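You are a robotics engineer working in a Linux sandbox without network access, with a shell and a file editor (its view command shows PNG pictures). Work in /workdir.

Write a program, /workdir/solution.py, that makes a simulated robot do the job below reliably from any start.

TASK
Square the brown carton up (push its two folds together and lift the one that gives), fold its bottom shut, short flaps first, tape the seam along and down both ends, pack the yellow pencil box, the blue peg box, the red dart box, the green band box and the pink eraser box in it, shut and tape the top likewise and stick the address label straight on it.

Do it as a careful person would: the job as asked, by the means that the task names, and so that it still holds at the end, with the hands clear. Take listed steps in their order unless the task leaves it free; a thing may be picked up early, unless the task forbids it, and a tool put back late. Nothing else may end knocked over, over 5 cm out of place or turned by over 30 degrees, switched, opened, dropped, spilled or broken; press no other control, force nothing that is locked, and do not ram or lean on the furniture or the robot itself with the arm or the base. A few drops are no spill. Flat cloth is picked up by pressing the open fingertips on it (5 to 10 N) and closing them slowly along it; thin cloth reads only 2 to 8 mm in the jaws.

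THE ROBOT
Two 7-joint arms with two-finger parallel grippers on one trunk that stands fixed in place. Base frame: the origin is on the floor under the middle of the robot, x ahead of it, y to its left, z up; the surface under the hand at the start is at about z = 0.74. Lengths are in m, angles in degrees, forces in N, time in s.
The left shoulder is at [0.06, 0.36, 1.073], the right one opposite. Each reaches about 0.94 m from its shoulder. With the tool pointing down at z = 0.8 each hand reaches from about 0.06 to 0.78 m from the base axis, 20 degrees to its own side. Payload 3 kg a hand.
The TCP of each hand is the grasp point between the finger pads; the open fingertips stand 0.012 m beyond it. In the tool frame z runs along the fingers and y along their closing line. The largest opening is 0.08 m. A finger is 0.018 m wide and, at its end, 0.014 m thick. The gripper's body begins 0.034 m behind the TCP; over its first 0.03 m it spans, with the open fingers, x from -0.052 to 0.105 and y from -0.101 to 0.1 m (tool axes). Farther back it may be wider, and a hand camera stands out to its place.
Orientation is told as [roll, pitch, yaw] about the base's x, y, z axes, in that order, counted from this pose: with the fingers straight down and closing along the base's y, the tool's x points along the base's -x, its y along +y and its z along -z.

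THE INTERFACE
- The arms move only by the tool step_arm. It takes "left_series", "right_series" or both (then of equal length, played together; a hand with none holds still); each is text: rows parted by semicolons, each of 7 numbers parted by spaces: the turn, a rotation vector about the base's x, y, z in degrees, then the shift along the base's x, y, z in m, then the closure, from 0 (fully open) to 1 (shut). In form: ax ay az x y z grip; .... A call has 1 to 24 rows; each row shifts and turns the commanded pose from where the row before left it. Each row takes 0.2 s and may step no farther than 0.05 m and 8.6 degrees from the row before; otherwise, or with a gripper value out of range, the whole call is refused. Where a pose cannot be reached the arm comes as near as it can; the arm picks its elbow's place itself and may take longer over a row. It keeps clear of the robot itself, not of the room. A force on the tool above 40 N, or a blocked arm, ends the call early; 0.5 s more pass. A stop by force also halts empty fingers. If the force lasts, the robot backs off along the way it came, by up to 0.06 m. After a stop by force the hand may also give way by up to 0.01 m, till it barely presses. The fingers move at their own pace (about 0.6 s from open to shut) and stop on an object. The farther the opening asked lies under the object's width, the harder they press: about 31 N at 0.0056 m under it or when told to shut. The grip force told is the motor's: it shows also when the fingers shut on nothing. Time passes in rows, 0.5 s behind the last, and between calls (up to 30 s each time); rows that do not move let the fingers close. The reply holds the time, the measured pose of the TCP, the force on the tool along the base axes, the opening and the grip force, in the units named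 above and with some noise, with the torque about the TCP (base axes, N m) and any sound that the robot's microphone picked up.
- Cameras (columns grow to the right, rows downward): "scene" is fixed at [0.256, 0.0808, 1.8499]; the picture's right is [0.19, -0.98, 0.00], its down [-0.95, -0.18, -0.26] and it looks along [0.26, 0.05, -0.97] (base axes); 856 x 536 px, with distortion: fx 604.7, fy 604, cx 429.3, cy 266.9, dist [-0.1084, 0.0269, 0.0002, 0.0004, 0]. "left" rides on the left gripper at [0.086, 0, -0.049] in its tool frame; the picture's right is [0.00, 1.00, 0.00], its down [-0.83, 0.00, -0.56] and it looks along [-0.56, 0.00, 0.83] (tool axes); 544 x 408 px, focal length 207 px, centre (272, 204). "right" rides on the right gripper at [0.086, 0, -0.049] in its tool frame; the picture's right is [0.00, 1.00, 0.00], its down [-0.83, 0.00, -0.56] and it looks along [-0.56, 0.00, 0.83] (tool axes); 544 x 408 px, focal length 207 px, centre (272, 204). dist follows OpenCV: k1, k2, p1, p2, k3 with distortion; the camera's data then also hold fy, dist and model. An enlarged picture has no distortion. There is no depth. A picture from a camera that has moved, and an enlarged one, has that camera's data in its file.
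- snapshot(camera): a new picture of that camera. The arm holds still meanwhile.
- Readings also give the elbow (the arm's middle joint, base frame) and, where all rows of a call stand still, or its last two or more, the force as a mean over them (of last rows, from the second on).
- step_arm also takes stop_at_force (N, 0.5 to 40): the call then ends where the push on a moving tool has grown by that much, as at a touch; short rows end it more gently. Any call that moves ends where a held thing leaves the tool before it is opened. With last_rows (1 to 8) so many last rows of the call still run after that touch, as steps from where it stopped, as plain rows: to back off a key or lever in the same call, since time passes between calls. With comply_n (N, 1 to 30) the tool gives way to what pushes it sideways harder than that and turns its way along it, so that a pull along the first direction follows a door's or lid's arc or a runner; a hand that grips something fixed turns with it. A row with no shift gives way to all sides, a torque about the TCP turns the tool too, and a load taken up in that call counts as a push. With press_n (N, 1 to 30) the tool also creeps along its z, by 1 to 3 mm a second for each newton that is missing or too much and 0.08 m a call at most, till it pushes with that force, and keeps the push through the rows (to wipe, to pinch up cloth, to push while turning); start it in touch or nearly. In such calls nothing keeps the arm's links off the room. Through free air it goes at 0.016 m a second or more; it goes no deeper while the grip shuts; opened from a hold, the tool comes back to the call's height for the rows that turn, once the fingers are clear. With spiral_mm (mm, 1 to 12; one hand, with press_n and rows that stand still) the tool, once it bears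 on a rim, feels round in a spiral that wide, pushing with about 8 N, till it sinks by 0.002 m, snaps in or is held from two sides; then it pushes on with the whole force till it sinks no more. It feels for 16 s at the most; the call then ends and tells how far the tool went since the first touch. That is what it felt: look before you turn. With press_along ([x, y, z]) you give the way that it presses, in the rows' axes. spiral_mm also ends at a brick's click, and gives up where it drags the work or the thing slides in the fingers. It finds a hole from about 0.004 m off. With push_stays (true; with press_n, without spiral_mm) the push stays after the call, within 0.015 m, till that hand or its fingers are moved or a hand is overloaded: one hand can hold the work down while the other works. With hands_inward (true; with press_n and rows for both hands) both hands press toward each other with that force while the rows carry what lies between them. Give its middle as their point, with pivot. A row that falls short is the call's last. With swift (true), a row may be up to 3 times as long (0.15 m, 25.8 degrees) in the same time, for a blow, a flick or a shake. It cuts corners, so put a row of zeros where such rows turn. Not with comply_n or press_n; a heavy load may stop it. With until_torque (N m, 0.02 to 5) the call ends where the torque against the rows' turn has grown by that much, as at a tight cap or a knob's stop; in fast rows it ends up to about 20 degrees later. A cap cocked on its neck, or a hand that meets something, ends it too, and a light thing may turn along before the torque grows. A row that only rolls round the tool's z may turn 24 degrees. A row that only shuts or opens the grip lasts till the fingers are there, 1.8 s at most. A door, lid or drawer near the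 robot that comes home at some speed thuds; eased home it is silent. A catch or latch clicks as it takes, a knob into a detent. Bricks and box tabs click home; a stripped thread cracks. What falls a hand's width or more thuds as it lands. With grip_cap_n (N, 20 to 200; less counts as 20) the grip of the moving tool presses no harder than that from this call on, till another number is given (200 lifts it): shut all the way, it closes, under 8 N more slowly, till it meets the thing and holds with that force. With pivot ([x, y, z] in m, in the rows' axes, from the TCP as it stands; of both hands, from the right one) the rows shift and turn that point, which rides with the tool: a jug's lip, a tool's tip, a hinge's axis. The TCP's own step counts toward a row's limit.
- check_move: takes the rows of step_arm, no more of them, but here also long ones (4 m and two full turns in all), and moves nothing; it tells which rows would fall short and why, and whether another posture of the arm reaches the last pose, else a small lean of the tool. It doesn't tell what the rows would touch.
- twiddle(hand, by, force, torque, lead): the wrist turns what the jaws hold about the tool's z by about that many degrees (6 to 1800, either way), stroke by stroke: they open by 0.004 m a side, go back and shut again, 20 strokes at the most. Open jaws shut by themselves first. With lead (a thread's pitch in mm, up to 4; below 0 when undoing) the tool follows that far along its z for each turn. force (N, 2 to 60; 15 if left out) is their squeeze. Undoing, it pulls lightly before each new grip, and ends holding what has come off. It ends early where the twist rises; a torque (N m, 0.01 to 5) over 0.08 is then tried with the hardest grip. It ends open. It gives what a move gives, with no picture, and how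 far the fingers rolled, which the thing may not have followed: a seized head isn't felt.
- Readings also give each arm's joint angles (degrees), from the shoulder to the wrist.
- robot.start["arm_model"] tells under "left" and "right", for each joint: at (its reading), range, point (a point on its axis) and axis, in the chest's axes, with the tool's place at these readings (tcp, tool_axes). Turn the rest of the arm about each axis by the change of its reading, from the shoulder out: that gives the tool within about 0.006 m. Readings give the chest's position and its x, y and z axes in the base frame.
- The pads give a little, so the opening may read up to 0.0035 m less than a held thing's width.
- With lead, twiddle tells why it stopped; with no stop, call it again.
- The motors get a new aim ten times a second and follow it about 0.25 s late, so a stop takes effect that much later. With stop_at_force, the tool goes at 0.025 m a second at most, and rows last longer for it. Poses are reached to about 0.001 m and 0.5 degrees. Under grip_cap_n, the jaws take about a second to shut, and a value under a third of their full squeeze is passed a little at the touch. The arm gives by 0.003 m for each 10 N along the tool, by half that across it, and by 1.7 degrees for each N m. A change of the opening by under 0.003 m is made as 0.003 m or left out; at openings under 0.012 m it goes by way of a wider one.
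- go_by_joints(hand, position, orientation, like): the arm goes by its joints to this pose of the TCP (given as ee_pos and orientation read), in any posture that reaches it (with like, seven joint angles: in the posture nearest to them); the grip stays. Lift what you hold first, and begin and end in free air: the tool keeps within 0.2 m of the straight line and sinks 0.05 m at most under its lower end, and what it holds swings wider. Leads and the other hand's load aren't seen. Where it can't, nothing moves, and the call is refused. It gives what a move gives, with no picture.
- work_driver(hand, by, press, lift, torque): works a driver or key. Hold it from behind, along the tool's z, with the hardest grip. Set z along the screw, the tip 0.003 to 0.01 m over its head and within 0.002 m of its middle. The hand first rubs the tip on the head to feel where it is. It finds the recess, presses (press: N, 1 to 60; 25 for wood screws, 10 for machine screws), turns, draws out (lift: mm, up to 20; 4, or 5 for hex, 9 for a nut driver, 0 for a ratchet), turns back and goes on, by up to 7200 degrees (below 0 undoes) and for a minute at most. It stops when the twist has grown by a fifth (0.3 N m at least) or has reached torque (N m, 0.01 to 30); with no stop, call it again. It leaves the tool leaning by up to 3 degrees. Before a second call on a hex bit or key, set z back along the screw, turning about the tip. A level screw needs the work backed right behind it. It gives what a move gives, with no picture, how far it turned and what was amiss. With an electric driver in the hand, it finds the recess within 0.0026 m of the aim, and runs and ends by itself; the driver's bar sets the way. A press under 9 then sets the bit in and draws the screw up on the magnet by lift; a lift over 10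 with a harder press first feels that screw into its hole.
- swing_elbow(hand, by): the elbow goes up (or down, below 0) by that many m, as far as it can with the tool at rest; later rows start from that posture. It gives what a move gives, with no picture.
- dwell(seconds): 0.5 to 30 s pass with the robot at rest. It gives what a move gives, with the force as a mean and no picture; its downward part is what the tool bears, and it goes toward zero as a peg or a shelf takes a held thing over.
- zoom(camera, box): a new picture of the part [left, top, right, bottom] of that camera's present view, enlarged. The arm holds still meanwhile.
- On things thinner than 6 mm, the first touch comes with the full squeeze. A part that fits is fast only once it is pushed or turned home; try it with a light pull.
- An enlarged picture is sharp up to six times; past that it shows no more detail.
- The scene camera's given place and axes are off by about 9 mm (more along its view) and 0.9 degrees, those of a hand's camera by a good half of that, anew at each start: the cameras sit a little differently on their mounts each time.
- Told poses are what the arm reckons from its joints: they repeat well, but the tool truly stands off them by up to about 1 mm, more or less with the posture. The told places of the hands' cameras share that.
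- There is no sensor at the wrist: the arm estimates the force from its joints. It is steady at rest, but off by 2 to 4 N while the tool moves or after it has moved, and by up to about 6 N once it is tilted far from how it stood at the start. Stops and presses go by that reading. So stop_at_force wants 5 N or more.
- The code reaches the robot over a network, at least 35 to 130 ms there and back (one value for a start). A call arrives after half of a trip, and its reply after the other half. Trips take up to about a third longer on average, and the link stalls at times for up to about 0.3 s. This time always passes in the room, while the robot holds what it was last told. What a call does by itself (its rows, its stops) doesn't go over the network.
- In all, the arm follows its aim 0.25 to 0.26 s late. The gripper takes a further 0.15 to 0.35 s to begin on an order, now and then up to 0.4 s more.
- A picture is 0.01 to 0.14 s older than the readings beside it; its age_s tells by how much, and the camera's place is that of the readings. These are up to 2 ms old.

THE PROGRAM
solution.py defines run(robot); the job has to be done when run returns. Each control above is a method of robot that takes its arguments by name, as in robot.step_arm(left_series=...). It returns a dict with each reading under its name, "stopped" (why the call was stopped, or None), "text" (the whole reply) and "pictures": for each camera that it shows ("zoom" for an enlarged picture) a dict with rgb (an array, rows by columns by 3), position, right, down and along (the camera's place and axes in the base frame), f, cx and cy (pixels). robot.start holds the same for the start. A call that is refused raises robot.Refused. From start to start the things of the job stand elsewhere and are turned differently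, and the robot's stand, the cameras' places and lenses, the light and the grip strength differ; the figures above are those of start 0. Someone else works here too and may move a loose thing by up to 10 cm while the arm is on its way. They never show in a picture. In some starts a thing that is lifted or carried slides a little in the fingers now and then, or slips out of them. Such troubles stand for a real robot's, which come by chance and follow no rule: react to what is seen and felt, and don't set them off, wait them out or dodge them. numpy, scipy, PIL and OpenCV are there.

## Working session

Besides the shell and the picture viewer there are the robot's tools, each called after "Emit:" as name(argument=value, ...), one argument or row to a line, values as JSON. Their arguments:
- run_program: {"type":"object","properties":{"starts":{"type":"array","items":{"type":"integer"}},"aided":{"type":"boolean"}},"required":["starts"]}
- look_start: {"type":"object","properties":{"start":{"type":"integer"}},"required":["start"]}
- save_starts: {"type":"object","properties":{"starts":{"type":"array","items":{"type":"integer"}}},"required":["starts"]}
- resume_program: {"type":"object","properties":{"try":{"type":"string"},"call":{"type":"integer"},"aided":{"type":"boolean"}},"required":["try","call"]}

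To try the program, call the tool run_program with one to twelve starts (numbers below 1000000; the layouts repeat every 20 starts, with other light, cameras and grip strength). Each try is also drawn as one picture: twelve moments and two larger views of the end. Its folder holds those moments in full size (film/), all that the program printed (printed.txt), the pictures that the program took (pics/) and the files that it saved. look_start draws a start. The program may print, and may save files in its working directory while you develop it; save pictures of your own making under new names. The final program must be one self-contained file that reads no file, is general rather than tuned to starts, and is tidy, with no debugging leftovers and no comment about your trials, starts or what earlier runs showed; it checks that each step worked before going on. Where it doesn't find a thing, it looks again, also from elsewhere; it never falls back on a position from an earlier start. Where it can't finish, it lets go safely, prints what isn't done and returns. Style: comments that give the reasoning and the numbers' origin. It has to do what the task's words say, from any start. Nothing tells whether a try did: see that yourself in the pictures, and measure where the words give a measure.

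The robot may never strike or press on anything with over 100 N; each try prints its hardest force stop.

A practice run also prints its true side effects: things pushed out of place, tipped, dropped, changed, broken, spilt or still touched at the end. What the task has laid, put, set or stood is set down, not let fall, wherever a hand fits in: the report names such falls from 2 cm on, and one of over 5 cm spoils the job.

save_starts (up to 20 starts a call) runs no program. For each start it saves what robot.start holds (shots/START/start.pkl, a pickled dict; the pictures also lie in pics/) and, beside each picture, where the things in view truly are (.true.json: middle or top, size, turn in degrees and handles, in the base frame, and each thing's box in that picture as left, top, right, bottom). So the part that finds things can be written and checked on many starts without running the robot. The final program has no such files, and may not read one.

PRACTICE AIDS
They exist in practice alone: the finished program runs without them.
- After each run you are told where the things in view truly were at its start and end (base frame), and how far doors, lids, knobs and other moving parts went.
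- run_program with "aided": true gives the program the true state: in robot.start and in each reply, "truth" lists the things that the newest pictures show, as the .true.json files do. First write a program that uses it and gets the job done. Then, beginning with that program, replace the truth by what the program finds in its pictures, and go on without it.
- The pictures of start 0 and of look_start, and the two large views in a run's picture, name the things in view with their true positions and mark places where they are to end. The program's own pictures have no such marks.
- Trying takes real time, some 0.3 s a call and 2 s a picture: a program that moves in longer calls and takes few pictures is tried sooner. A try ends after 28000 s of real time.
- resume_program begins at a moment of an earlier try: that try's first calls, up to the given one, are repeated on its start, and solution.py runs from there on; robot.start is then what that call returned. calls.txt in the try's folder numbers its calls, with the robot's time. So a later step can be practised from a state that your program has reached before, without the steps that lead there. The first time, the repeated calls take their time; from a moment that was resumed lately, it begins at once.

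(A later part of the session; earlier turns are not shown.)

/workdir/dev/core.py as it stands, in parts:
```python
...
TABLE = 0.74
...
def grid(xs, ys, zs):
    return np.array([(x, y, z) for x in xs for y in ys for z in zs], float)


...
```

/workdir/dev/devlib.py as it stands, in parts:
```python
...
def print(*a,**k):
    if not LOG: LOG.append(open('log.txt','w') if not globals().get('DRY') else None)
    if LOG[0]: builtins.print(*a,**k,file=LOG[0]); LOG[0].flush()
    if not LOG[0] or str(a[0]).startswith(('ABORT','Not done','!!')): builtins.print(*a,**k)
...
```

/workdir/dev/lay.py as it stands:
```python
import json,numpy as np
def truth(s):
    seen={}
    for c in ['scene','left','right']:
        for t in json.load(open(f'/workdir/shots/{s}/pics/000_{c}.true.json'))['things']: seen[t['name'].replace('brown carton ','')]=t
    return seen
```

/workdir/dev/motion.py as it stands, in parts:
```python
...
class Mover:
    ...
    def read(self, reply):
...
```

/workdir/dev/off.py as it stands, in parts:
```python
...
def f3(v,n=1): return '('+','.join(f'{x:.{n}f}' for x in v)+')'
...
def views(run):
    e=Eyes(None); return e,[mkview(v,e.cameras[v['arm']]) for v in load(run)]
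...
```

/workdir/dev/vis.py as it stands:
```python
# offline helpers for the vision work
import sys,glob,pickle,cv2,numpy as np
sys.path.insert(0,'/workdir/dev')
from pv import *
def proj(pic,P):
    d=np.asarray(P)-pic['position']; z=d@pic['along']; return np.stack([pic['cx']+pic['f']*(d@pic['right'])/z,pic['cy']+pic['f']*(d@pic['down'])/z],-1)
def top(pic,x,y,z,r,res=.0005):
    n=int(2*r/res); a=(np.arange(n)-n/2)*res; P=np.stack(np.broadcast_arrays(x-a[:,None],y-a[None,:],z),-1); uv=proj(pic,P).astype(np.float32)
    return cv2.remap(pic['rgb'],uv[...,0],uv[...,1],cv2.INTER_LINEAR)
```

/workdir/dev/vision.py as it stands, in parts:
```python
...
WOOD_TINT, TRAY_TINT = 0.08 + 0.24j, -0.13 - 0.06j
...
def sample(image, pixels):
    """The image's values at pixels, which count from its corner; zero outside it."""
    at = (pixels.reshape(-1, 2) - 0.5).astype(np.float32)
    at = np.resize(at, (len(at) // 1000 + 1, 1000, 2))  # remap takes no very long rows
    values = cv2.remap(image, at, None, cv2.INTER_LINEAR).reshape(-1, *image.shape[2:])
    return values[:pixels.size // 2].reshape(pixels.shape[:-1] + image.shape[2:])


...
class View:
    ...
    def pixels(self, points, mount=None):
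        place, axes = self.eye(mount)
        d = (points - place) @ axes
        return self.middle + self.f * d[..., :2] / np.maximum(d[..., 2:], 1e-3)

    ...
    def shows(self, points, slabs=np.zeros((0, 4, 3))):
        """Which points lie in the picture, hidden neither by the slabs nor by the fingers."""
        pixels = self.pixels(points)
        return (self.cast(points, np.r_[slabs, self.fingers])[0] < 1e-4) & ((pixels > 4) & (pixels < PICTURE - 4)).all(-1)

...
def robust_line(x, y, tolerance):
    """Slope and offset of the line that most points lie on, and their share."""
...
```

```bash
cd /workdir; cat dev/stub.py dev/devlib.py; cat dev/dryall.sh; cat dev/off.py
```

```text
# ---- truth-based eyes (development only)
import pickle
WALLS=[([0.42, 0.548], 0.69), ([0.511, 0.321], 0.548), ([0.821, 0.501], 0.698), ([0.618, 0.349], 0.645), ([0.47, 0.457], 0.65), ([0.495, 0.38], 0.545), ([0.559, 0.437], 0.555), ([0.485, 0.352], 0.605), ([0.41, 0.441], 0.547), ([0.563, 0.292], 0.55), ([0.606, 0.3], 0.592), ([0.645, 0.355], 0.548), ([0.53, 0.258], 0.54), ([0.638, 0.315], 0.548), ([0.45, 0.35], 0.55), ([0.495, 0.463], 0.592), ([0.582, 0.435], 0.586), ([0.476, 0.444], 0.54), ([0.343, 0.403], 0.52), ([0.64, 0.357], 0.64)]
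class Tap:
    """keeps the last picture reply"""
    def __init__(s,robot): s.robot=robot
    def snapshot(s,**k): s.last=s.robot.snapshot(**k); return s.last
    def zoom(s,**k): s.last=s.robot.zoom(**k); return s.last
RealEyes=Eyes
def true_flat(T):
    P=[];A=[]
    for k,o in (('brown carton',.07),('back wall',-.07),('left wall',.1),('right wall',-.1)):
        if k in T: P.append((np.array(T[k]['centre'][:2]),o))
    for k,t in T.items():
        if k.endswith('wall'): a=np.array(t['axis'][:2]); A.append(a*np.sign(a[0]))
        if k.endswith('flap'): a=np.array(t['axis'][:2]); a=a*np.sign(a[1]); A.append(vec(a[1],-a[0]))
    if not A or not P: return None
    a=unit(np.mean(A,0)); e=vec(-a[1],a[0]); c=np.mean([p-e*o for p,o in P],0)
    return Carton(*c,np.degrees(np.arctan2(a[1],a[0])),88,FLAT)
def true_gun(T):
    if 'red tape gun' not in T: return None
    t=T['red tape gun']; u=heading(t['yaw']); w=np.cross(Z,u); p=np.array(t['centre'])+u*(.138+GUN_GRIP[0])+w*(-.052+GUN_GRIP[1]); p[2]=GUN_MIDDLE; return p,u
def true_box(T,name): t=T.get(name); return t and (np.array(t['centre']),heading(t['yaw']),t['size'])
def true_label(T): t=T.get('address label'); return t and (np.array(t['centre']),heading(wrap(t['yaw']+90,180)))
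def true_tray(T): t=T['grey stock tray']; return np.array(t['centre'])+grid((-.5,.5),(-.5,.5),(0,))*vec(*t['size'])@rot(Z,t['yaw']).T
def true_bounds(K):
    l=K.get('carton leaflet',dict(centre=[.75],yaw=-90)); foot=l['centre'][0]-.0965-abs(.2*sin(l['yaw']+90))*.5
    return min(WALLS,key=lambda a:np.linalg.norm(np.array(a[0])-K['yellow pencil box']['centre'][:2]))[1],foot
def told(name,o,t):
    print('   ',name,'None' if o is None else f3(o[0],3)+f' {bearing(o[1]):.0f}','' if t is None else 'true '+f3(t[0],3) if o is None else 'err '+f3((o[0]-t[0])*1e3)+f' {wrap(bearing(o[1])-bearing(t[1]),180):.1f}')
def told_carton(o,T,guess):
    try: t=true_flat(T) if guess.stance==FLAT else true_carton(T,o or guess)
    except Exception as e: t=None
    if o is None: print('   carton None',guess.stance,'' if t is None else f'true ({t.x:.3f},{t.y:.3f}) {t.yaw:.1f} {t.skew:.1f} '+f3(t.flaps[0],0)); return t
    print(f'   carton ({o.x:.3f},{o.y:.3f}) d({(o.x-guess.x)*1e3:.0f},{(o.y-guess.y)*1e3:.0f}) yaw {o.yaw:.1f} skew {o.skew:.1f}',f3(o.flaps[0],0),f'q{getattr(o,"quality",0):.2f}',
          '' if t is None else f'err ({(o.x-t.x)*1e3:.1f},{(o.y-t.y)*1e3:.1f}) {o.yaw-t.yaw:.1f} {o.skew-t.skew:.1f} '+(f3(o.flaps[0]-t.flaps[0],0) if np.abs(o.flaps[0]-t.flaps[0]).max()>4.5 else '')); return t
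class TrueEyes(RealEyes):
    """the real finders; saves views and logs their errors against the truth"""
    def __init__(s,robot):
        super().__init__(Tap(robot)); s.n=0; s.quiet=False; s.known={t['name'].replace('brown carton ',''):t for t in robot.start.get('truth',[])}
    def look(s,arm,point=None,size=None):
        v=super().look(arm,point,size); r=s.robot.last; pic=r['pictures'].get('zoom') or r['pictures'][arm.name]; v.T={t['name'].replace('brown carton ',''):t for t in r.get('truth',[])}; s.known.update(v.T)
        s.n+=1; v.rec=dict(pic=pic,arm=arm.name,pose=arm.measured,truth=v.T,step=getattr(s.job,'now',''),joints={a.name:a.joints for a in s.job.arms},widths={a.name:a.width for a in s.job.arms},poses={a.name:a.measured for a in s.job.arms},cams={k:dict(vars(c)) for k,c in s.cameras.items()},carton=s.job.carton and vars(s.job.carton),caller=sys._getframe(2).f_code.co_name); v.n=s.n; s.save(v); return v
    def save(s,v,**k): v.rec.update(k); pickle.dump(v.rec,open(f'view{v.n:03d}.pkl','wb'))
    def handle(s,v): o=super().handle(v); s.save(v,kind='handle',answer=o); return o
    def calibrate(s,views):
        o=super().calibrate(views); told_carton(o,views[0].T,o); print('   mounts',*[f3(c.mount*1e3) for c in s.cameras.values()])
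        for v in views: s.save(v,cams={k:dict(vars(c)) for k,c in s.cameras.items()})
        return o
    def bounds(s,views):
        o=super().bounds(views); K=s.known
        try: t=true_bounds(K); print(f'   wall {o[0]:.3f} ({t[0]:.3f}) leaflet {o[1]:.3f} ({t[1]:.3f}) tray {o[2][:,1].min():.3f} ({true_tray(K)[:,1].min():.3f})')
        except (KeyError,ValueError): print('   bounds',o[:2])
        return o
    def gun(s,v): o=super().gun(v); s.save(v,kind='gun',answer=o); told(f'gun{v.n}',o,true_gun(v.T)); return o
    def box(s,v,name): o=super().box(v,name); s.save(v,kind=name,answer=o); told(name.split()[0]+str(v.n),o,true_box(v.T,name)); return o
    def label(s,v,*a): o=super().label(v,*a); s.save(v,kind='label',answer=o); told(f'label{v.n}',o,true_label(v.T)); return o
    def carton(s,v,guess):
        o=super().carton(v,guess); t=told_carton(o,v.T,guess); s.save(v,kind='carton',guess=vars(guess),answer=t and vars(t),found=o and vars(o)); return o
def true_carton(T,guess):
    obs=[]
    for k,t in T.items():
        lng=k=='brown carton' or k.startswith(('front','back'))
        if k=='brown carton' or k.endswith(' wall'): obs.append((lng,0,np.array(t['centre']),t))
        elif k.endswith(' flap'): obs.append((lng,1,np.array(t['pivot']),t))
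    if len(obs)<2: return None
    def pts(c,lng,flap):
        o=[]
        for side in((2,3) if lng else (0,1)):
            m,w,inn,_,cr=c.wall(side); m=m-inn*CARD/2
            o+=[(m+c.u*cr,0,side),(m-c.u*cr,1,side)] if flap else [(m,0,side)]
        return o
    def near(c,o): return min(pts(c,o[0],o[1]),key=lambda q:np.linalg.norm(q[0]-o[2]))
    def mk(x): return guess.but(x=x[0],y=x[1],yaw=x[2],skew=x[3])
    x0=vec(guess.x,guess.y,guess.yaw,guess.skew)
    def f(x):
        c=mk(x); r=[near(c,o)[0]-o[2] for o in obs]
        for o in obs:
            if o[1]: a=np.array(o[3]['axis']); w=c.s if o[0] else c.m; r.append((a*np.sign(a@w)-w)*.05)
        return np.r_[np.ravel(r),(x-x0)*vec(.001,.001,1e-5,1e-5)]
    x=min((least_squares(f,x0+d,x_scale=vec(.01,.01,5,5)) for d in grid((0,-.06,.06),(0,-.06,.06),(0,))@np.eye(3,4)),key=lambda r:r.cost) if np.abs(f(x0)).max()>.02 else least_squares(f,x0,x_scale=vec(.01,.01,5,5))
    c=mk(x.x); fl=c.flaps.copy()
    for o in obs:
        if o[1]: q=near(c,o); fl[q[1],q[2]]=o[3]['now']
    c=c.but(flaps=fl); c.res=float(np.sqrt(np.mean([np.sum((near(c,o)[0]-o[2])**2) for o in obs])))
    if c.res>.008: print('   carton does not fit',c.res,{k:(t.get('centre'),t.get('now')) for k,t in T.items() if 'wall' in k or k=='brown carton'}); return None
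    return c


# ---- development aids (left out of the final file)
np.set_printoptions(precision=4, suppress=True, linewidth=200)
A=vec; T0=TABLE
import builtins
LOG=[]
def print(*a,**k):
    if not LOG: LOG.append(open('log.txt','w') if not globals().get('DRY') else None)
    if LOG[0]: builtins.print(*a,**k,file=LOG[0]); LOG[0].flush()
    if not LOG[0] or str(a[0]).startswith(('ABORT','Not done','!!')): builtins.print(*a,**k)
def f3(v,n=1): return '('+','.join(f'{x:.{n}f}' for x in v)+')'
def _audit(s,lines):
    for arm,line in lines.items():
        path=arm.follow(arm.joints,[arm.pose]+line); r=s.room(arm,path,False).min(1)
        if len(lines)>1: r=r[:4]
        if r.min()<.0 and getattr(s,'warned',0)<6: s.warned=getattr(s,'warned',0)+1; print('  !audit',arm.name,'lim/wall/free/own/other',f3(r,2),f3(line[-1][0],3),f3(path[-1],0))
Mover.audit=_audit
def _pn(s,arm,o,c,poses,against):
    if len(c)==0: print('  !plan',arm.name,'no IK',f3(poses[0][0],3))
    elif c.max()<.4:
        k=c.argmax(); P=arm.follow(o[k],poses); r=s.room(arm,P,False,against); print('  !plan',arm.name,sys._getframe(2).f_code.co_name,f3(r.min(1),2),f3(r.argmin(1)/max(1,len(P)-1),1),f3(o[k],0),'->',f3(P[r.min(0).argmin()],0))
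import sys
Mover.plan_note=_pn
Mover.way_note=lambda s,arm,q: np.abs(q-arm.joints).max()>4 and print('  !way',arm.name,f3(q,0),f3(arm.joints,0))
def _show(s,tag='',*arms):
    print(f'[{tag}]'+''.join(f" |{a.name[0].upper()} {f3(a.measured[0]*1000,0)} e{f3((a.measured[0]-a.pose[0])*1000)} F{f3(a.force)} w{a.width*1000:.1f}" for a in arms or s.arms),*s.sounds); s.sounds.clear()
Mover.show=_show
def _look(s,p,w=0.5,c='scene'):
    if c=='scene':
        if not hasattr(s,'cam'): s.cam=s.robot.start.get('pictures',{}).get('scene') or s.robot.snapshot(camera='scene')['pictures']['scene']
        k=s.cam
    else:
        P,R=getattr(s,c).measured; k=dict(position=P+R@A(.086,0,-.049),right=R@Y,down=R@A(-.827,0,-.562),along=R@A(-.562,0,.827),f=206.9,cx=272,cy=204)
    d=np.asarray(p)-k['position']; z=d@k['along']; u=k['cx']+k['f']*(d@k['right'])/z; v=k['cy']+k['f']*(d@k['down'])/z; a=k['f']*w/2/z
    W,H=(856,536) if c=='scene' else (544,408); a=min(a,W/2); b=a*H/W
    u=min(max(u,a),W-a); v=min(max(v,b),H-b)
    r=s.robot.zoom(camera=c,box=[int(max(0,u-a)),int(max(0,v-b)),int(min(W,u+a)),int(min(H,v+b))])
    s.truth={t['name'].replace('brown carton ',''):t for t in r.get('truth',[])}
    T=s.truth; print('   ',{k.replace(' flap','').replace('bottom','b').replace('top','t'):v['now'] for k,v in T.items() if 'now' in v and(abs(v['now'])>2.5 and abs(v['now']-90)>1.5)}, [T['brown carton'][k] for k in('centre','yaw','tilt')] if 'brown carton' in T else '')
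    return r['pictures']['zoom']
Mover.look=_look
Mover.q=lambda s: print('   q',f3(s.left.joints,0),f3(s.right.joints,0))
def dump_state(j,t):
    d={k:v for k,v in vars(j).items() if k not in('robot','eyes','left','right','arms','carton','cam','truth')}
    return dict(t=t,job=d,carton=j.carton and vars(j.carton),arms=[(a.pose,a.grip,a.load) for a in j.arms],cams={k:dict(vars(c)) for k,c in j.eyes.cameras.items()},n=j.eyes.n,known=j.eyes.known)
def load_state(j,s):
    vars(j).update(s['job']); j.eyes.n,j.eyes.known=s['n'],s['known']
    for k,c in s['cams'].items(): vars(j.eyes.cameras[k]).update(c)
    if s['carton']: j.carton=Carton(**{k:s['carton'][k] for k in("x", "y", "yaw", "skew", "stance", "flaps")})
    for a,v in zip(j.arms,s['arms']): a.pose,a.grip,a.load=v
Mover.tweak=lambda s,o,l,r:(l,r)
cd /workdir; (python3 dev/dryjob.py 0 1 2 3 4 5 6 7 8 9 > /tmp/a.txt 2>&1 & python3 dev/dryjob.py 10 11 12 13 14 15 16 17 18 19 > /tmp/b.txt 2>&1; wait); cat /tmp/a.txt /tmp/b.txt | awk '/^##/{s=$2} /LAYOUT/{printf "%s:%s/%s ",$2,$4,$6} /ABORT|Error/{print "\n"s": "$0} /!plan.*\(.*-[0-9]\.[0-9][0-9][,)].*->/{print "\n"s": "substr($0,1,110)} /!audit/&&s!=12{print "\n"s": "substr($0,1,120)}' | cut -c1-250
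# offline: the final code's namespace + saved views
import sys,json,types,time; sys.path.insert(0,'/workdir/dev')
from vis import *
for _f in ('core','things','vision'): exec(compile(open(f'/workdir/dev/{_f}.py').read(),_f+'.py','exec'))
np.set_printoptions(precision=4, suppress=True, linewidth=200)
def f3(v,n=1): return '('+','.join(f'{x:.{n}f}' for x in v)+')'
def mkview(v,cam=None):
    w=View(types.SimpleNamespace(name=v['arm'],measured=v['pose'],width=v.get('widths',{}).get(v['arm'],.08)),v['pic'],cam or Camera()); w.rec=v; return w
def views(run):
    e=Eyes(None); return e,[mkview(v,e.cameras[v['arm']]) for v in load(run)]
def old(g): return g and Carton(g['x'],g['y'],g['yaw'],g['skew'],g.get('stance') or (LYING if g['lying'] else STANDING),g['flaps'])
def true_flat(T):
    P=[];A=[]
    for k,o in (('brown carton',.07),('back wall',-.07),('left wall',.1),('right wall',-.1)):
        if k in T: P.append((np.array(T[k]['centre'][:2]),o))
    for k,t in T.items():
        if k.endswith('wall'): a=np.array(t['axis'][:2]); A.append(a*np.sign(a[0]))
        if k.endswith('flap'): a=np.array(t['axis'][:2]); a=a*np.sign(a[1]); A.append(vec(a[1],-a[0]))
    if not A or not P: return None
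    a=unit(np.mean(A,0)); e=vec(-a[1],a[0]); c=np.mean([p-e*o for p,o in P],0)
    return Carton(*c,np.degrees(np.arctan2(a[1],a[0])),88,FLAT)
def drawn(v,c,k=2,gain=1.2):
    im=cv2.resize(np.clip(v.rgb*gain,0,255).astype(np.uint8),None,fx=k,fy=k,interpolation=cv2.INTER_CUBIC)
    if c is not None:
        o=Outline(v,c if isinstance(c,np.ndarray) else c.slabs()); s=o.support()[0]
        for p,q in zip(o.pixels,s): cv2.circle(im,tuple((p*k-.5).round().astype(int).tolist()),1,(0,255,0) if q>.45 else (255,0,0),-1)
    return im
RUNS=['080_start0','080_start5','080_start11','080_start13','080_start18','077_start0','077_start2','077_start10','077_start11','077_start13','077_start17','073_start6','073_start2','073_start10']
def calviews(run):
    e,V=views(run); C=pickle.load(open('/workdir/dev/cal.pkl','rb'))[run]
    for k in C: vars(e.cameras[k]).update(C[k])
    return e,V
def refviews(run):
    e,V=calviews(run); x=pickle.load(open('/workdir/dev/ref.pkl','rb'))[run][0]; e.cameras['left'].mount,e.cameras['right'].mount=x[:6],x[6:12]; return e,V
def snapped(v,slabs,k=3,crop=True):
    o=Outline(v,slabs,.008).snap(3); g=200/np.percentile(v.rgb,90)
    im=cv2.resize(np.clip(v.rgb*g,0,255).astype(np.uint8),None,fx=k,fy=k,interpolation=cv2.INTER_CUBIC)
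    for p,q,t in zip(o.pixels,o.found,o.trust):
        cv2.circle(im,tuple((p*k-.5).round().astype(int).tolist()),2,(255,0,0),-1)
        if t>.5: cv2.circle(im,tuple((q*k-.5).round().astype(int).tolist()),1,(0,0,255),-1)
    lo,hi=np.maximum(0,o.pixels.min(0)*k-30).astype(int),(o.pixels.max(0)*k+30).astype(int); return im[lo[1]:hi[1],lo[0]:hi[0]] if crop else im
```

```bash
cd /workdir; ls runs | tail -22 | tr '\n' ' '; ls runs/081_start13 | grep -v pkl | head; cat runs/081_start13/printed.txt | tail -5
```

```text
077_start11 077_start13 077_start17 077_start2 078_start13 079_start2 080_start0 080_start11 080_start13 080_start18 080_start5 081_start0 081_start11 081_start13 081_start18 081_start4 081_start7 082_start7 083_start18 083_start4 083_start5 083_start7 calls.txt
film
film.png
log.txt
pics
printed.txt
solution.py
ABORT the tape does not take hold on the far end
```

```bash
cd /workdir; cat dev/dryjob.py; cat runs/081_start13/log.txt | cut -c1-170 | grep -v '^\[' | head -90
```

```text
import sys,time,pickle; sys.path.insert(0,'/workdir/dev'); import fake,numpy as np
from lay import truth
ns={'DRY':1}; exec(open('/workdir/solution.py').read(),ns); globals().update(ns)
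Mover.look=lambda *a,**k:None; Mover.show=lambda *a:None; Mover.q=lambda *a:None
def go(i):
    T=truth(i); st=pickle.load(open(f'/workdir/shots/{i}/start.pkl','rb'))
    if 'brown carton' not in T: T['brown carton']=dict(centre=[.43,.03,.742],yaw=-90)
    lab=T['address label']['centre']; fl=T['brown carton']['centre']
    T.setdefault('red tape gun',dict(centre=[lab[0]-.01,lab[1]+.18,.769],yaw=0))
    T.setdefault('carton leaflet',dict(centre=[fl[0]+.31,0,.87],yaw=-90))
    T.setdefault('grey stock tray',dict(centre=[.46,.36,.746],yaw=4,size=[.225,.27,.012]))
    class E(TrueEyes):
        def __init__(s,r): s.known=T; s.k=0
        def handle(s,v): return vec(0,0,0)
        def look(s,*a): v=lambda:0; v.T=T; return v
        def save(s,*a,**k): pass
        def calibrate(s,views): t=T['brown carton']; e=-heading(t['yaw']); c=np.array(t['centre'])-e*.07; return Carton(c[0],c[1],t['yaw']+90,88,FLAT)
        def bounds(s,views): return (*true_bounds(T),true_tray(T)+Y*.015)
        def gun(s,v): g=true_gun(T); s.k+=1; return (g[0] if s.k==1 else s.job.seen['tape gun']),g[1]
        def box(s,v,name): return true_box(T,name)
        def carton(s,v,g): return g
        def label(s,v,*a): return true_label(T)
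        def inside(s,*a): return True
        def taped(s,*a): return np.ones(3,bool)
        def covers(s,*a): return True
    ns['Eyes']=E
    r=fake.make(ns,st['left_joint angles'],st['right_joint angles'],0,0)
    J=ns['Job']; oj=ns['Mover'].jaws
    def jaws(s,arm,o):
        r.w[arm.name]=0; oj(s,arm,o)
        if o==0: r.w[arm.name]=arm.width=.02 if 'tape' in s.now else next((b[0][1] for k,b in BOXES.items() if k in s.now),.003)
    J.jaws=jaws
    def wait(s,seconds=.5):
        ow(s,seconds); s.sounds+=['rip','snap']
        if 'tape' in s.now and s.gun_home:
            ro=s.right.pose[0]+s.right.pose[1]@s.gun_in_hand[0]-s.carton.top
            s.right.moment=s.carton.n*(ro@s.carton.s>-.12); s.right.force=Z*8*(ro[2]>0)
    ow=ns['Mover'].wait; J.wait=wait
    t=time.time(); ns['run'](r); print('LAYOUT',i,'cpu',round(time.time()-t),'robot',round(r.t),'calls',r.calls)
for i in sys.argv[1:]: go(int(i))
## 0 look round t=2
   carton (0.507,-0.024) d(0,0) yaw -16.8 skew 87.2 (0,-0,0,-0) q0.00 err (-0.7,0.4) 0.0 -0.8 
   mounts (-2.0,-1.6,4.0,-1.3,-0.0,0.2) (-0.2,6.4,1.5,11.8,-4.8,7.3)
   wall 0.545 (0.548) leaflet 0.770 (0.653) tray 0.215 (0.202)
    yellow8 None true (0.638,0.315,0.754)
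    yellow7 None true (0.638,0.315,0.754)
    blue8 (0.585,0.385,0.784) 115 err (-19.7,-8.5,24.0) 89.5
    red8 (0.567,0.472,0.755) 26 err (1.4,3.1,0.0) 0.6
    green8 (0.526,0.301,0.761) 27 err (0.6,1.3,0.0) 2.1
    pink8 (0.482,0.393,0.757) 25 err (0.3,1.9,0.0) -0.1
    gun1 (0.528,-0.307,0.768) -9 
    label1 (0.538,-0.500,0.815) -4 err (0.7,-0.4,0.0) -1.7
## 1 square the carton t=54
   carton (0.507,-0.023) d(-0,1) yaw -16.8 skew 87.2 (0,0,0,-0) q0.75 err (-1.1,1.3) -0.0 -0.8 
   carton (0.506,-0.009) d(-1,-8) yaw -8.8 skew 87.2 (-0,0,0,0) q0.72 err (-1.6,1.3) -0.2 -0.8 
   carton (0.507,-0.004) d(0,-3) yaw -4.0 skew 87.4 (-0,0,0,0) q0.72 err (-1.5,1.4) -0.0 -0.6 
   carton (0.508,-0.003) d(1,-2) yaw -1.9 skew 87.4 (-0,0,0,0) q0.73 err (-1.2,1.1) -0.2 -0.6 
   carton (0.507,-0.080) d(0,-24) yaw -1.5 skew 16.2 (1,1,-0,0) q0.74 err (-1.1,2.7) 0.4 -1.1 
## 2 stand it bottom up t=137
  !way left (14,-4,19,118,2,66,-53) (8,-5,24,118,2,66,-53)
   carton (0.505,0.051) d(-2,1) yaw 5.0 skew 14.0 (-0,1,-1,-0) q0.77 err (0.4,0.5) -0.1 0.1 
## 3 fold the bottom shut t=158
  !way left (17,-5,16,118,1,66,-53) (25,-5,8,119,1,66,-52)
   carton (0.510,0.064) d(6,12) yaw 2.9 skew 2.7 (-1,55,-1,-1) q0.81 err (0.9,0.6) -0.1 0.0 
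  !way left (39,-5,-7,119,-1,66,-55) (34,-5,-2,118,-0,66,-55)
   carton (0.511,0.062) d(1,-1) yaw 2.2 skew 2.9 (55,55,-2,-1) q0.82 err (0.7,1.0) -0.0 0.2 
   carton (0.516,0.063) d(4,1) yaw 1.8 skew 2.1 (85,85,46,-1) q0.77 err (1.1,0.6) 0.1 -0.2 
  !way left (27,-4,4,118,0,66,-57) (32,-4,-1,118,0,66,-57)
   carton (0.517,0.063) d(1,-0) yaw -0.1 skew 0.2 (85,85,46,45) q0.78 err (0.5,0.5) -0.1 -0.2 
## 4 tape the bottom t=248
   carton (0.516,0.061) d(-0,-1) yaw -0.4 skew 0.0 (90,90,90,90) q0.61 err (0.4,-1.6) -0.4 0.0 
    gun20 (0.526,-0.307,0.768) -8 
  !plan right tape (1.74,17.01,3.03,8.29,0.19) (0.4,1.0,0.0,1.0,1.0) (-28,53,72,92,69,42,63) -> (-39,56,80,116,83,36,43)
   in hand (-7.8,0.0,4.0) (0.0,1.8,0.0)
  !way left (19,-0,1,134,8,51,-51) (24,-0,-4,134,8,51,-50)
   in hand (-10.6,0.0,3.4) (0.0,2.4,0.0)
  !way left (35,-0,-3,123,-0,57,-59) (22,-0,9,124,0,57,-59)
   carton (0.518,0.065) d(1,3) yaw 2.4 skew 0.4 (90,90,90,90) q0.61 err (0.8,3.1) 1.5 0.2 
  !way left (20,20,-1,98,21,70,-117) (16,20,3,98,19,70,-116)
    {} [[0.516, 0.133, 0.856], -179.0, 90]
## 5 turn the carton over t=382
  !way right (28,9,-13,144,103,78,-5) (22,9,-7,144,103,77,-5)
   carton (0.548,0.042) d(1,2) yaw -0.3 skew -0.3 (2,1,1,1) q0.80 err (-1.6,1.2) -0.2 -0.1 
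   carton (0.507,0.051) d(0,1) yaw -3.0 skew -0.2 (1,0,-0,0) q0.72 err (-0.2,0.6) -0.0 -0.1 
## 6 pack the yellow pencil box t=428
    yellow29 None true (0.638,0.315,0.754)
    yellow30 (0.638,0.316,0.754) 26 err (0.5,1.4,0.0) 0.5
    yellow31 (0.638,0.316,0.754) 25 err (-0.1,0.6,0.0) 0.3
   0.0 0.0 0.0
  !way left (-32,-1,65,124,1,57,-61) (-16,-1,49,124,1,57,-61)
   carton (0.508,0.050) d(1,-0) yaw -3.0 skew -0.2 (0,1,-0,0) q0.68 err (0.5,0.5) -0.1 -0.1 
## 7 pack the blue peg box t=459
    blue34 (0.604,0.394,0.760) 25 err (-0.9,-0.5,0.0) 0.5
   0.0 0.0 0.0
  !way left (41,7,-7,127,1,46,-59) (34,7,1,127,0,46,-58)
  !way left (-35,-1,68,124,1,57,-61) (-12,-1,44,124,1,56,-61)
   carton (0.508,0.050) d(-0,-0) yaw -3.0 skew -0.2 (1,1,0,-0) q0.70 err (0.2,0.3) -0.1 -0.1 
## 8 pack the red dart box t=486
  !plan left view (2.33,-0.03,3.03,7.00,9.90) (0.0,0.0,0.0,0.0,0.0) (55,33,-70,127,45,54,25) -> (55,33,-70,127,45,54,25)
  !way left (-53,-1,42,130,6,53,55) (-31,-1,20,130,6,53,56)
    red37 (0.566,0.470,0.755) 25 err (-0.3,1.3,0.0) 0.2
  !plan left view (2.25,0.04,3.03,6.90,10.71) (0.0,0.0,0.0,0.0,0.0) (49,25,-63,129,36,48,31) -> (49,25,-63,129,36,48,31)
    red38 (0.565,0.469,0.755) 25 err (-0.9,0.1,0.0) 0.3
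  !plan left reach_box (1.91,0.33,3.03,5.90,9.75) (0.7,0.0,0.0,0.9,0.1) (52,32,-60,135,47,38,5) -> (52,32,-60,135,47,38,5)
   24.0 0.02 0.0
  !way left (66,-1,-30,137,-0,44,-57) (15,-0,21,137,1,44,-58)
  !way left (-36,-1,69,124,1,57,-61) (-26,-1,59,124,1,57,-61)
   carton (0.508,0.050) d(0,-0) yaw -3.0 skew -0.2 (0,1,0,-0) q0.69 err (0.4,0.0) -0.1 -0.1 
## 9 pack the green band box t=514
  !way left (6,3,-1,142,8,37,69) (-5,3,11,142,7,37,70)
    green41 (0.524,0.300,0.761) 25 err (-0.9,0.4,0.0) 0.3
   0.0 0.0 0.0
  !way left (-38,-1,70,124,1,57,-61) (-21,-1,54,124,1,56,-61)
   carton (0.507,0.051) d(-1,1) yaw -2.9 skew -0.2 (1,0,-0,0) q0.68 err (-0.3,0.6) 0.0 -0.1 
## 10 pack the pink eraser box t=542
  !way left (-15,-3,9,149,8,36,57) (-24,-3,18,150,9,36,57)
    pink44 (0.482,0.391,0.757) 25 err (-0.4,-0.1,0.0) 0.4
   0.0 0.0 0.0
    pink45 None true (0.529,0.324,0.757)
    pink46 (0.529,0.324,0.757) 23 err (-0.0,0.0,0.0) 0.1
    pink47 (0.529,0.323,0.757) 23 err (0.3,-0.8,0.0) 0.4
   0.0 0.0 0.0
   carton (0.508,0.050) d(1,-0) yaw -3.0 skew -0.2 (0,1,-0,-0) q0.67 err (0.8,0.4) -0.1 -0.0 
## 11 fold the top shut t=585
  !way left (-38,-1,70,124,1,57,-61) (-24,-1,57,124,1,57,-61)
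   carton (0.507,0.050) d(-1,-0) yaw -3.1 skew -0.2 (1,55,0,0) q0.75 err (0.4,0.8) -0.0 0.1 
  !way left (-30,-1,63,124,1,57,-61) (-23,-1,55,124,1,57,-61)
   carton (0.507,0.050) d(0,-0) yaw -3.2 skew -0.3 (55,56,-0,0) q0.73 err (0.6,0.3) -0.2 -0.1 
  !way left (-27,-1,60,124,1,57,-61) (22,-0,11,124,0,57,-60)
   carton (0.513,0.051) d(6,1) yaw -4.2 skew -0.1 (85,85,45,0) q0.72 err (0.5,0.6) -0.0 0.2 
```

```bash
cd /workdir; grep -h "wall " runs/08[123]_*/log.txt; cat > /tmp/chart.py <<'E'
exec(open('/workdir/dev/off.py').read())
ims=[]
for run in sys.argv[1:]:
    e,V=views(run); V=V[:8]
    for k,c in V[0].rec['cams'].items(): vars(e.cameras[k]).update(c)
    xs, ys = np.arange(0.3, 0.95, 0.005), np.arange(-0.12, 0.8, 0.005); spots = grid(xs, ys, (TABLE,))
    seen=np.ma.masked_all((8,len(spots),3))
    for k,v in enumerate(V):
        s=v.shows(spots); seen[k,s]=sample(v.rgb,v.pixels(spots[s]))
    im=np.ma.median(seen,0).filled(0).reshape(len(xs),len(ys),3)[::-1,::-1]
    im=cv2.resize(np.clip(im*1.3,0,255).astype(np.uint8),None,fx=2.6,fy=2.6)
    ims.append(np.hstack([im,cv2.resize(V[4].rgb.astype(np.uint8),(451,im.shape[0])),cv2.resize(V[6].rgb.astype(np.uint8),(451,im.shape[0]))]))
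    print(run,V[0].rec['truth'].get('carton leaflet'))
cv2.imwrite('/workdir/pics/m.png',np.vstack(ims)[...,::-1])
E
python3 /tmp/chart.py 081_start13 081_start0 081_start18
```

```text
   wall 0.690 (0.690) leaflet 0.805 (0.653) tray 0.340 (0.323)
   wall 0.540 (0.548) leaflet 0.735 (0.734) tray 0.200 (0.189)
   wall 0.545 (0.548) leaflet 0.770 (0.653) tray 0.215 (0.202)
   wall 0.540 (0.520) leaflet 0.695 (0.692) tray 0.190 (0.176)
   wall 0.645 (0.650) leaflet 0.705 (0.701) tray 0.325 (0.305)
   wall 0.590 (0.605) leaflet 0.715 (0.712) tray 0.290 (0.278)
   wall 0.545 (0.520) leaflet 0.695 (0.692) tray 0.190 (0.176)
   wall 0.645 (0.650) leaflet 0.705 (0.701) tray 0.325 (0.305)
   wall 0.540 (0.545) leaflet 0.640 (0.641) tray 0.225 (0.208)
   wall 0.590 (0.605) leaflet 0.715 (0.712) tray 0.290 (0.278)
081_start13 None
081_start0 None
081_start18 None
```

View /workdir/pics/m.png

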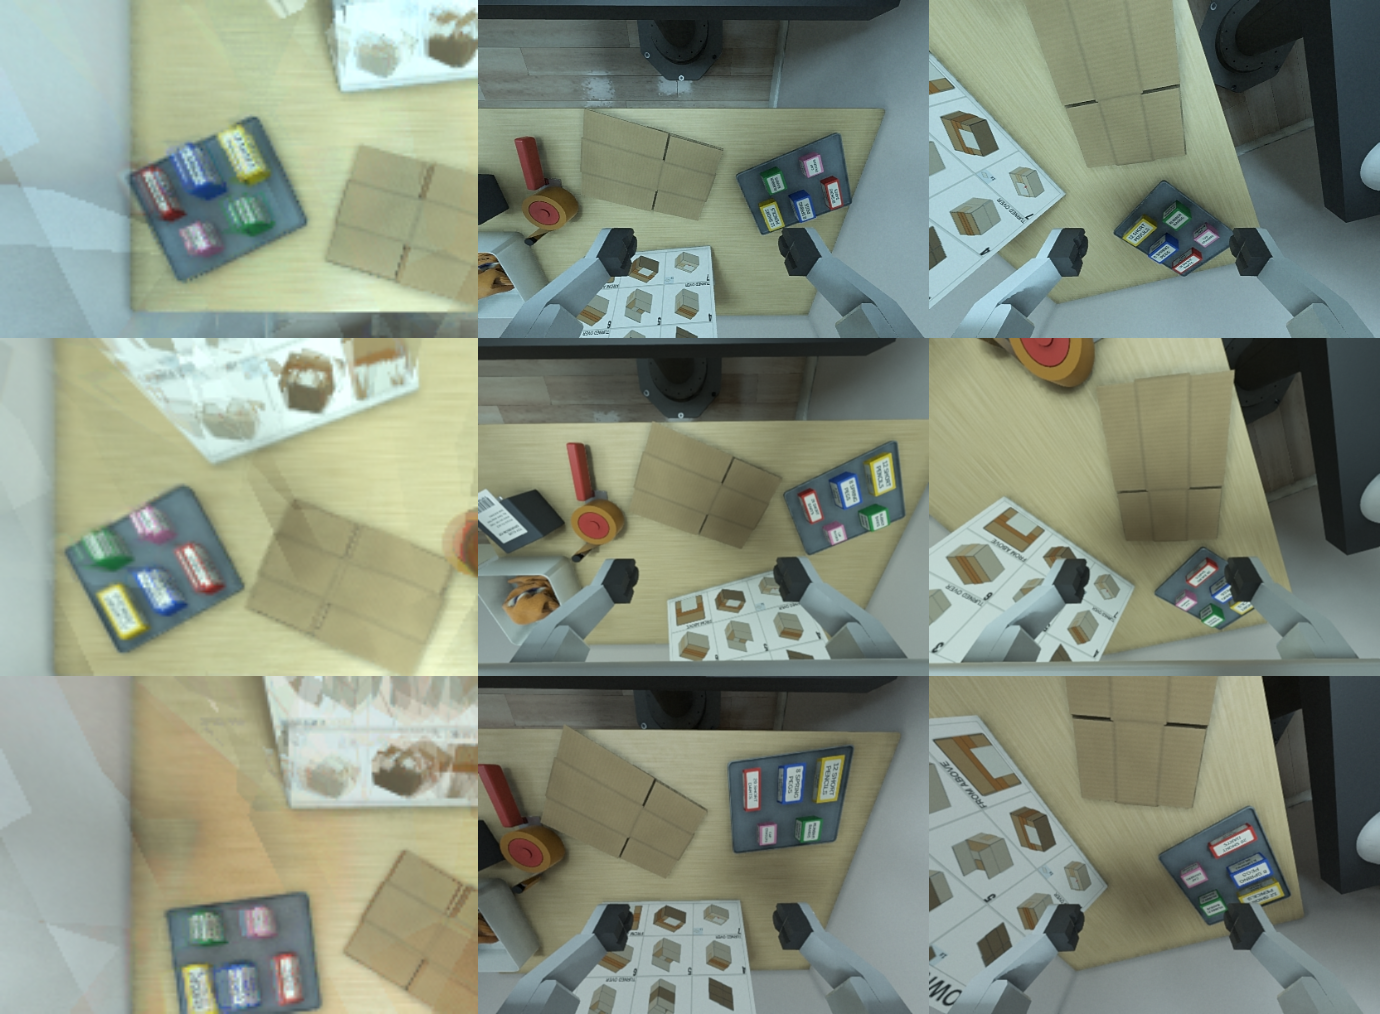

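```bash
cd /workdir; cat > /tmp/wall.py <<'E'
exec(open('/workdir/dev/off.py').read())
import glob,os
ims=[]
for run in sys.argv[1:]:
    e,V=views(run); V=V[:8]
    for k,c in V[0].rec['cams'].items(): vars(e.cameras[k]).update(c)
    xs, ys = np.arange(0.3, 0.95, 0.005), np.arange(-0.12, 0.8, 0.005); spots = grid(xs, ys, (TABLE,))
    seen = np.ma.masked_all((len(V), len(spots), 2))
    for k, view in enumerate(V):
        shown = view.shows(spots); seen[k, shown] = sample(np.dstack([view.tint.real, view.tint.imag]), view.pixels(spots[shown]))
    tint = (np.ma.median(seen, 0).filled(9) @ (1, 1j)).reshape(len(xs), len(ys))
    wood=cv2.morphologyEx((np.abs(tint - WOOD_TINT) < 0.09).astype(np.uint8), cv2.MORPH_OPEN, np.ones((3, 3)))>0
    rows=wood.any(1); last=ys[len(ys)-1-wood[:,::-1].argmax(1)]
    line,share=robust_line(xs[rows],last[rows],.005)
    print(run,f'slope {np.degrees(line[0]):.1f} y(.1) {np.polyval(line,.1):.3f} y(.5) {np.polyval(line,.5):.3f} share {share:.2f}',f3(last[::10],3))
    im=np.dstack([tint.real*400+100,tint.imag*400+60,wood*255]); ims.append(cv2.resize(np.clip(im,0,255).astype(np.uint8)[::-1,::-1],None,fx=2,fy=2,interpolation=0))
cv2.imwrite('/workdir/pics/m.png',np.vstack([np.hstack(ims[:4]),np.hstack(ims[4:8])])[...,::-1])
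E
python3 /tmp/wall.py 081_start13 081_start0 081_start18 083_start18 081_start11 081_start4 081_start7 083_start5
```

```text
081_start13 slope 0.1 y(.1) 0.543 y(.5) 0.544 share 0.88 (0.795,0.535,0.545,0.545,0.545,0.540,0.240,0.545,0.545,0.545,0.545,0.545,0.545)
081_start0 slope 0.0 y(.1) 0.690 y(.5) 0.690 share 0.98 (0.680,0.690,0.690,0.690,0.690,0.690,0.690,0.690,0.690,0.690,0.690,0.690,0.690)
081_start18 slope -0.0 y(.1) 0.540 y(.5) 0.540 share 1.00 (0.540,0.540,0.540,0.540,0.540,0.540,0.540,0.540,0.540,0.540,0.540,0.540,0.540)
083_start18 slope 0.0 y(.1) 0.540 y(.5) 0.540 share 0.86 (0.540,0.540,0.540,0.540,0.540,0.540,0.540,0.540,0.540,0.545,0.545,0.540,0.540)
081_start11 slope -0.4 y(.1) 0.540 y(.5) 0.537 share 0.98 (0.365,0.540,0.540,0.540,0.535,0.535,0.535,0.535,0.535,0.535,0.535,0.535,0.535)
081_start4 slope -0.0 y(.1) 0.645 y(.5) 0.645 share 0.85 (0.565,0.645,0.645,0.645,0.370,0.345,0.645,0.645,0.645,0.645,0.645,0.645,0.645)
081_start7 slope 0.0 y(.1) 0.590 y(.5) 0.590 share 0.99 (0.580,0.590,0.590,0.590,0.590,0.590,0.590,0.590,0.590,0.590,0.590,0.590,0.590)
083_start5 slope -0.0 y(.1) 0.540 y(.5) 0.540 share 0.88 (0.540,0.540,0.540,0.540,0.540,0.265,0.235,0.540,0.540,0.540,0.540,0.540,0.540)
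```

View /workdir/pics/m.png

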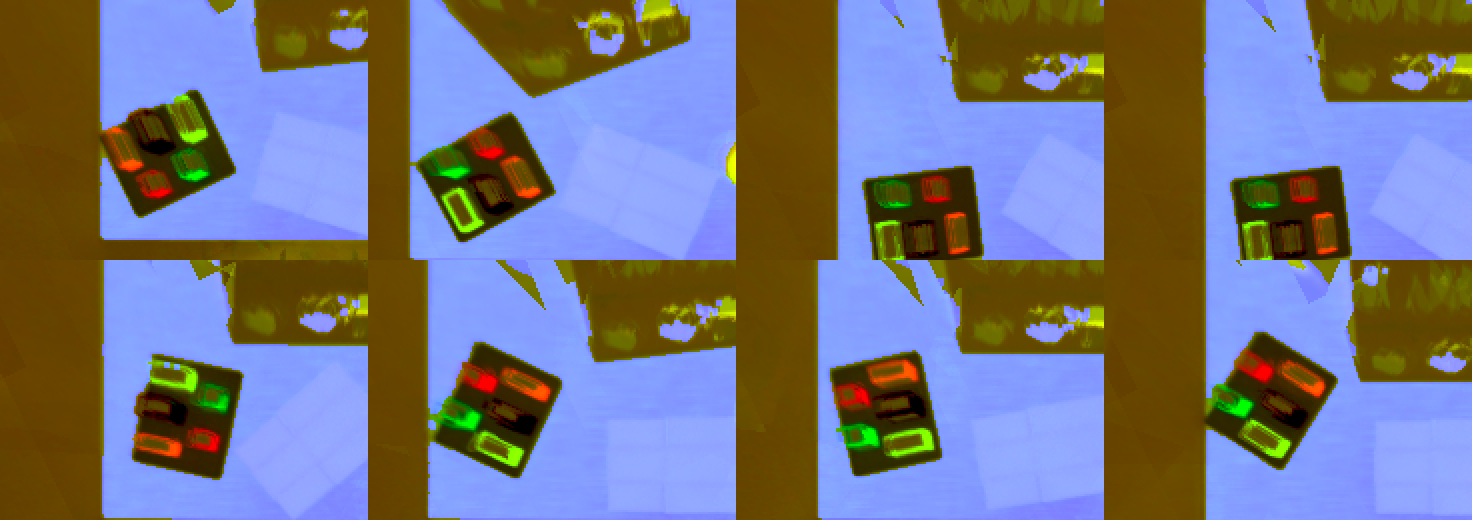

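```bash
cd /workdir; cat > /tmp/tv.py <<'E'
exec(open('/workdir/dev/off.py').read())
ims=[]
for run in ('081_start13','081_start0','081_start11','080_start5'):
    e,V=views(run)
    print(run,[(i+1,v.rec['step'][:12],v.rec.get('caller'),v.rec['arm'][0]) for i,v in enumerate(V) if 'label' in v.rec['step'] or 'tape' in v.rec['step']])
E
python3 /tmp/tv.py; tail -3 runs/081_start0/log.txt runs/081_start11/log.txt | cut -c1-200
```

```text
081_start13 [(19, 'tape the bot', 'see_carton', 'r'), (20, 'tape the bot', 'search', 'r'), (21, 'tape the bot', 'tape', 'r'), (22, 'tape the bot', 'tape', 'r'), (23, 'tape the bot', 'tape', 'r'), (24, 'tape the bot', 'see_carton', 'l'), (25, 'tape the bot', 'check_tape', 'l'), (26, 'tape the bot', 'check_tape', 'l'), (54, 'tape the top', 'see_carton', 'r'), (55, 'tape the top', 'search', 'r'), (56, 'tape the top', 'tape', 'r'), (57, 'tape the top', 'tape', 'r')]
081_start0 [(18, 'tape the bot', 'see_carton', 'r'), (19, 'tape the bot', 'search', 'r'), (20, 'tape the bot', 'tape', 'r'), (21, 'tape the bot', 'tape', 'r')]
081_start11 [(18, 'tape the bot', 'see_carton', 'r'), (19, 'tape the bot', 'search', 'r'), (20, 'tape the bot', 'search', 'r'), (21, 'tape the bot', 'tape', 'r'), (22, 'tape the bot', 'tape', 'r')]
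080_start5 [(15, 'tape the bot', None, 'r'), (16, 'tape the bot', None, 'r'), (17, 'tape the bot', None, 'r'), (18, 'tape the bot', None, 'r'), (19, 'tape the bot', None, 'r'), (20, 'tape the bot', None, 'r'), (21, 'tape the bot', None, 'l'), (22, 'tape the bot', None, 'l'), (23, 'tape the bot', None, 'l'), (45, 'tape the top', None, 'r'), (46, 'tape the top', None, 'r'), (47, 'tape the top', None, 'r'), (48, 'tape the top', None, 'r'), (49, 'tape the top', None, 'r'), (50, 'tape the top', None, 'l'), (51, 'tape the top', None, 'l'), (52, 'tape the top', None, 'l'), (53, 'stick the la', None, 'l'), (54, 'stick the la', None, 'r'), (55, 'stick the la', None, 'r'), (56, 'stick the la', None, 'l'), (57, 'stick the la', None, 'l')]tail: option used in invalid context -- 3
```

```bash
cd /workdir; for r in 081_start0 081_start11 081_start13; do tail -n 14 runs/$r/log.txt | cut -c1-150 | grep -v '^    {' | tail -n 12; echo; done; cat > /tmp/tv.py <<'E'
exec(open('/workdir/dev/off.py').read())
ims=[]
for run,ks in (('081_start13',(24,25,26)),('080_start5',(50,51,52,55,56,57))):
    e,V=views(run); ims+=[cv2.resize(V[k-1].rgb.astype(np.uint8),(440,330)) for k in ks]
cv2.imwrite('/workdir/pics/m.png',np.vstack([np.hstack(ims[i:i+3]) for i in (0,3,6)])[...,::-1])
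E
python3 /tmp/tv.py
```

```text
[(96.0,-126.0,-4.0) M 0.23] |R (658,42,1079) e(-0.3,0.2,-0.3) F(-2.7,-2.9,-10.7) w21.8
[(96.0,-126.0,-39.0) M 0.10] |R (658,42,1044) e(-0.5,0.3,-0.3) F(-2.8,-4.0,-10.8) w21.8
[(96.0,-109.0,-39.0) M 0.45] |R (641,43,1044) e(0.3,0.1,-0.1) F(-0.1,-3.1,-9.4) w21.8
[(96.0,-106.0,-39.0) M 0.57] |R (638,42,1044) e(0.2,-0.6,-0.2) F(0.6,-3.2,-9.3) w21.8
[(96.0,-103.0,-39.0) M 0.73] |R (636,43,1045) e(0.9,-0.5,0.3) F(1.3,-3.4,-9.6) w21.8
[(96.0,-100.0,-39.0) M 0.69] |R (633,43,1045) e(1.1,-0.6,0.6) F(1.5,-3.6,-10.2) w21.8
[(96.0,-97.0,-39.0) M 0.81] |R (630,42,1046) e(0.9,-1.5,1.1) F(3.2,-3.2,-9.2) w21.8
[(96.0,-95.0,-4.0) M 0.65] |R (627,43,1080) e(0.1,-0.7,0.4) F(-0.1,-4.0,-10.9) w21.8
[(96.0,-126.0,-4.0) M 0.01] |R (657,41,1080) e(-0.7,-0.4,-0.1) F(-3.6,-3.7,-10.7) w21.8
ABORT the tape does not take hold on the far end
[] |L (404,64,917) e(0.6,-1.0,3.6) F(0.7,0.8,10.6) w0.0 |R (657,41,1080) e(-0.7,-0.4,-0.1) F(-3.6,-3.7,-10.7) w21.8
   q (44,-3,-3,152,-20,23,55) (14,26,8,105,108,72,50)

[(96.0,-126.0,-4.0) M 0.13] |R (674,62,1079) e(-0.5,0.0,-0.2) F(2.2,-2.4,-5.2) w22.0
[(96.0,-126.0,-39.0) M 0.23] |R (674,62,1044) e(-0.7,-0.1,-0.4) F(1.3,-2.7,-2.7) w22.0
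[(96.0,-109.0,-39.0) M 0.81] |R (658,61,1045) e(0.7,-0.6,0.6) F(5.2,-2.0,-3.8) w22.0
[(96.0,-106.0,-39.0) M 0.77] |R (655,61,1045) e(1.0,-1.2,0.7) F(5.3,-2.8,-3.8) w22.4
[(96.0,-103.0,-39.0) M 0.77] |R (652,61,1045) e(1.3,-0.4,0.5) F(4.8,-2.7,-4.2) w22.7
[(96.0,-100.0,-39.0) M 0.82] |R (649,61,1045) e(0.9,-0.7,0.2) F(5.2,-2.9,-3.9) w22.7
[(96.0,-97.0,-39.0) M 0.83] |R (646,62,1044) e(1.1,-0.1,-0.1) F(5.3,-3.3,-4.7) w23.1
[(96.0,-95.0,-4.0) M 0.48] |R (644,61,1080) e(0.8,-0.7,-0.0) F(4.8,-1.8,-3.0) w23.4
[(96.0,-126.0,-4.0) M -0.01] |R (674,62,1079) e(-0.6,-0.1,-0.5) F(1.9,-2.3,-3.9) w22.0
ABORT the tape does not take hold on the far end
[] |L (422,58,917) e(0.3,-0.9,4.3) F(-1.9,-0.5,8.7) w0.0 |R (674,62,1079) e(-0.6,-0.1,-0.5) F(1.9,-2.3,-3.9) w22.0
   q (33,-0,7,148,-19,24,58) (18,32,4,97,107,77,54)

[(96.0,-126.0,-4.0) M 0.04] |R (691,20,1010) e(-0.5,-0.0,-0.0) F(1.9,0.8,-5.7) w21.9
[(96.0,-126.0,-39.0) M 0.02] |R (691,21,976) e(0.1,0.8,0.3) F(3.3,-0.3,-4.9) w21.9
[(96.0,-109.0,-39.0) M 0.61] |R (675,21,976) e(1.1,-0.6,0.3) F(8.3,0.4,-6.7) w21.9
[(96.0,-106.0,-39.0) M 0.68] |R (673,22,975) e(1.3,-0.2,-0.0) F(8.0,-0.7,-4.7) w22.1
[(96.0,-103.0,-39.0) M 0.65] |R (670,22,976) e(1.3,-0.3,0.4) F(8.6,0.3,-4.9) w22.4
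[(96.0,-100.0,-39.0) M 0.65] |R (667,23,976) e(1.5,-0.2,0.9) F(8.4,-0.4,-5.6) w22.7
[(96.0,-97.0,-39.0) M 0.66] |R (664,23,976) e(1.5,-0.0,1.0) F(9.2,-0.6,-4.3) w23.0
[(96.0,-95.0,-4.0) M 0.65] |R (662,24,1010) e(1.2,0.1,0.2) F(6.7,1.0,-5.8) w23.2
[(96.0,-126.0,-4.0) M 0.02] |R (691,20,1010) e(-0.6,0.5,0.3) F(1.8,-1.0,-5.8) w21.9
ABORT the tape does not take hold on the far end
[] |L (440,53,848) e(0.0,-1.5,3.0) F(-1.4,0.1,8.7) w0.0 |R (691,20,1010) e(-0.6,0.5,0.3) F(1.8,-1.0,-5.8) w21.9
   q (34,13,3,145,-30,14,60) (23,36,-6,101,115,80,46)
```

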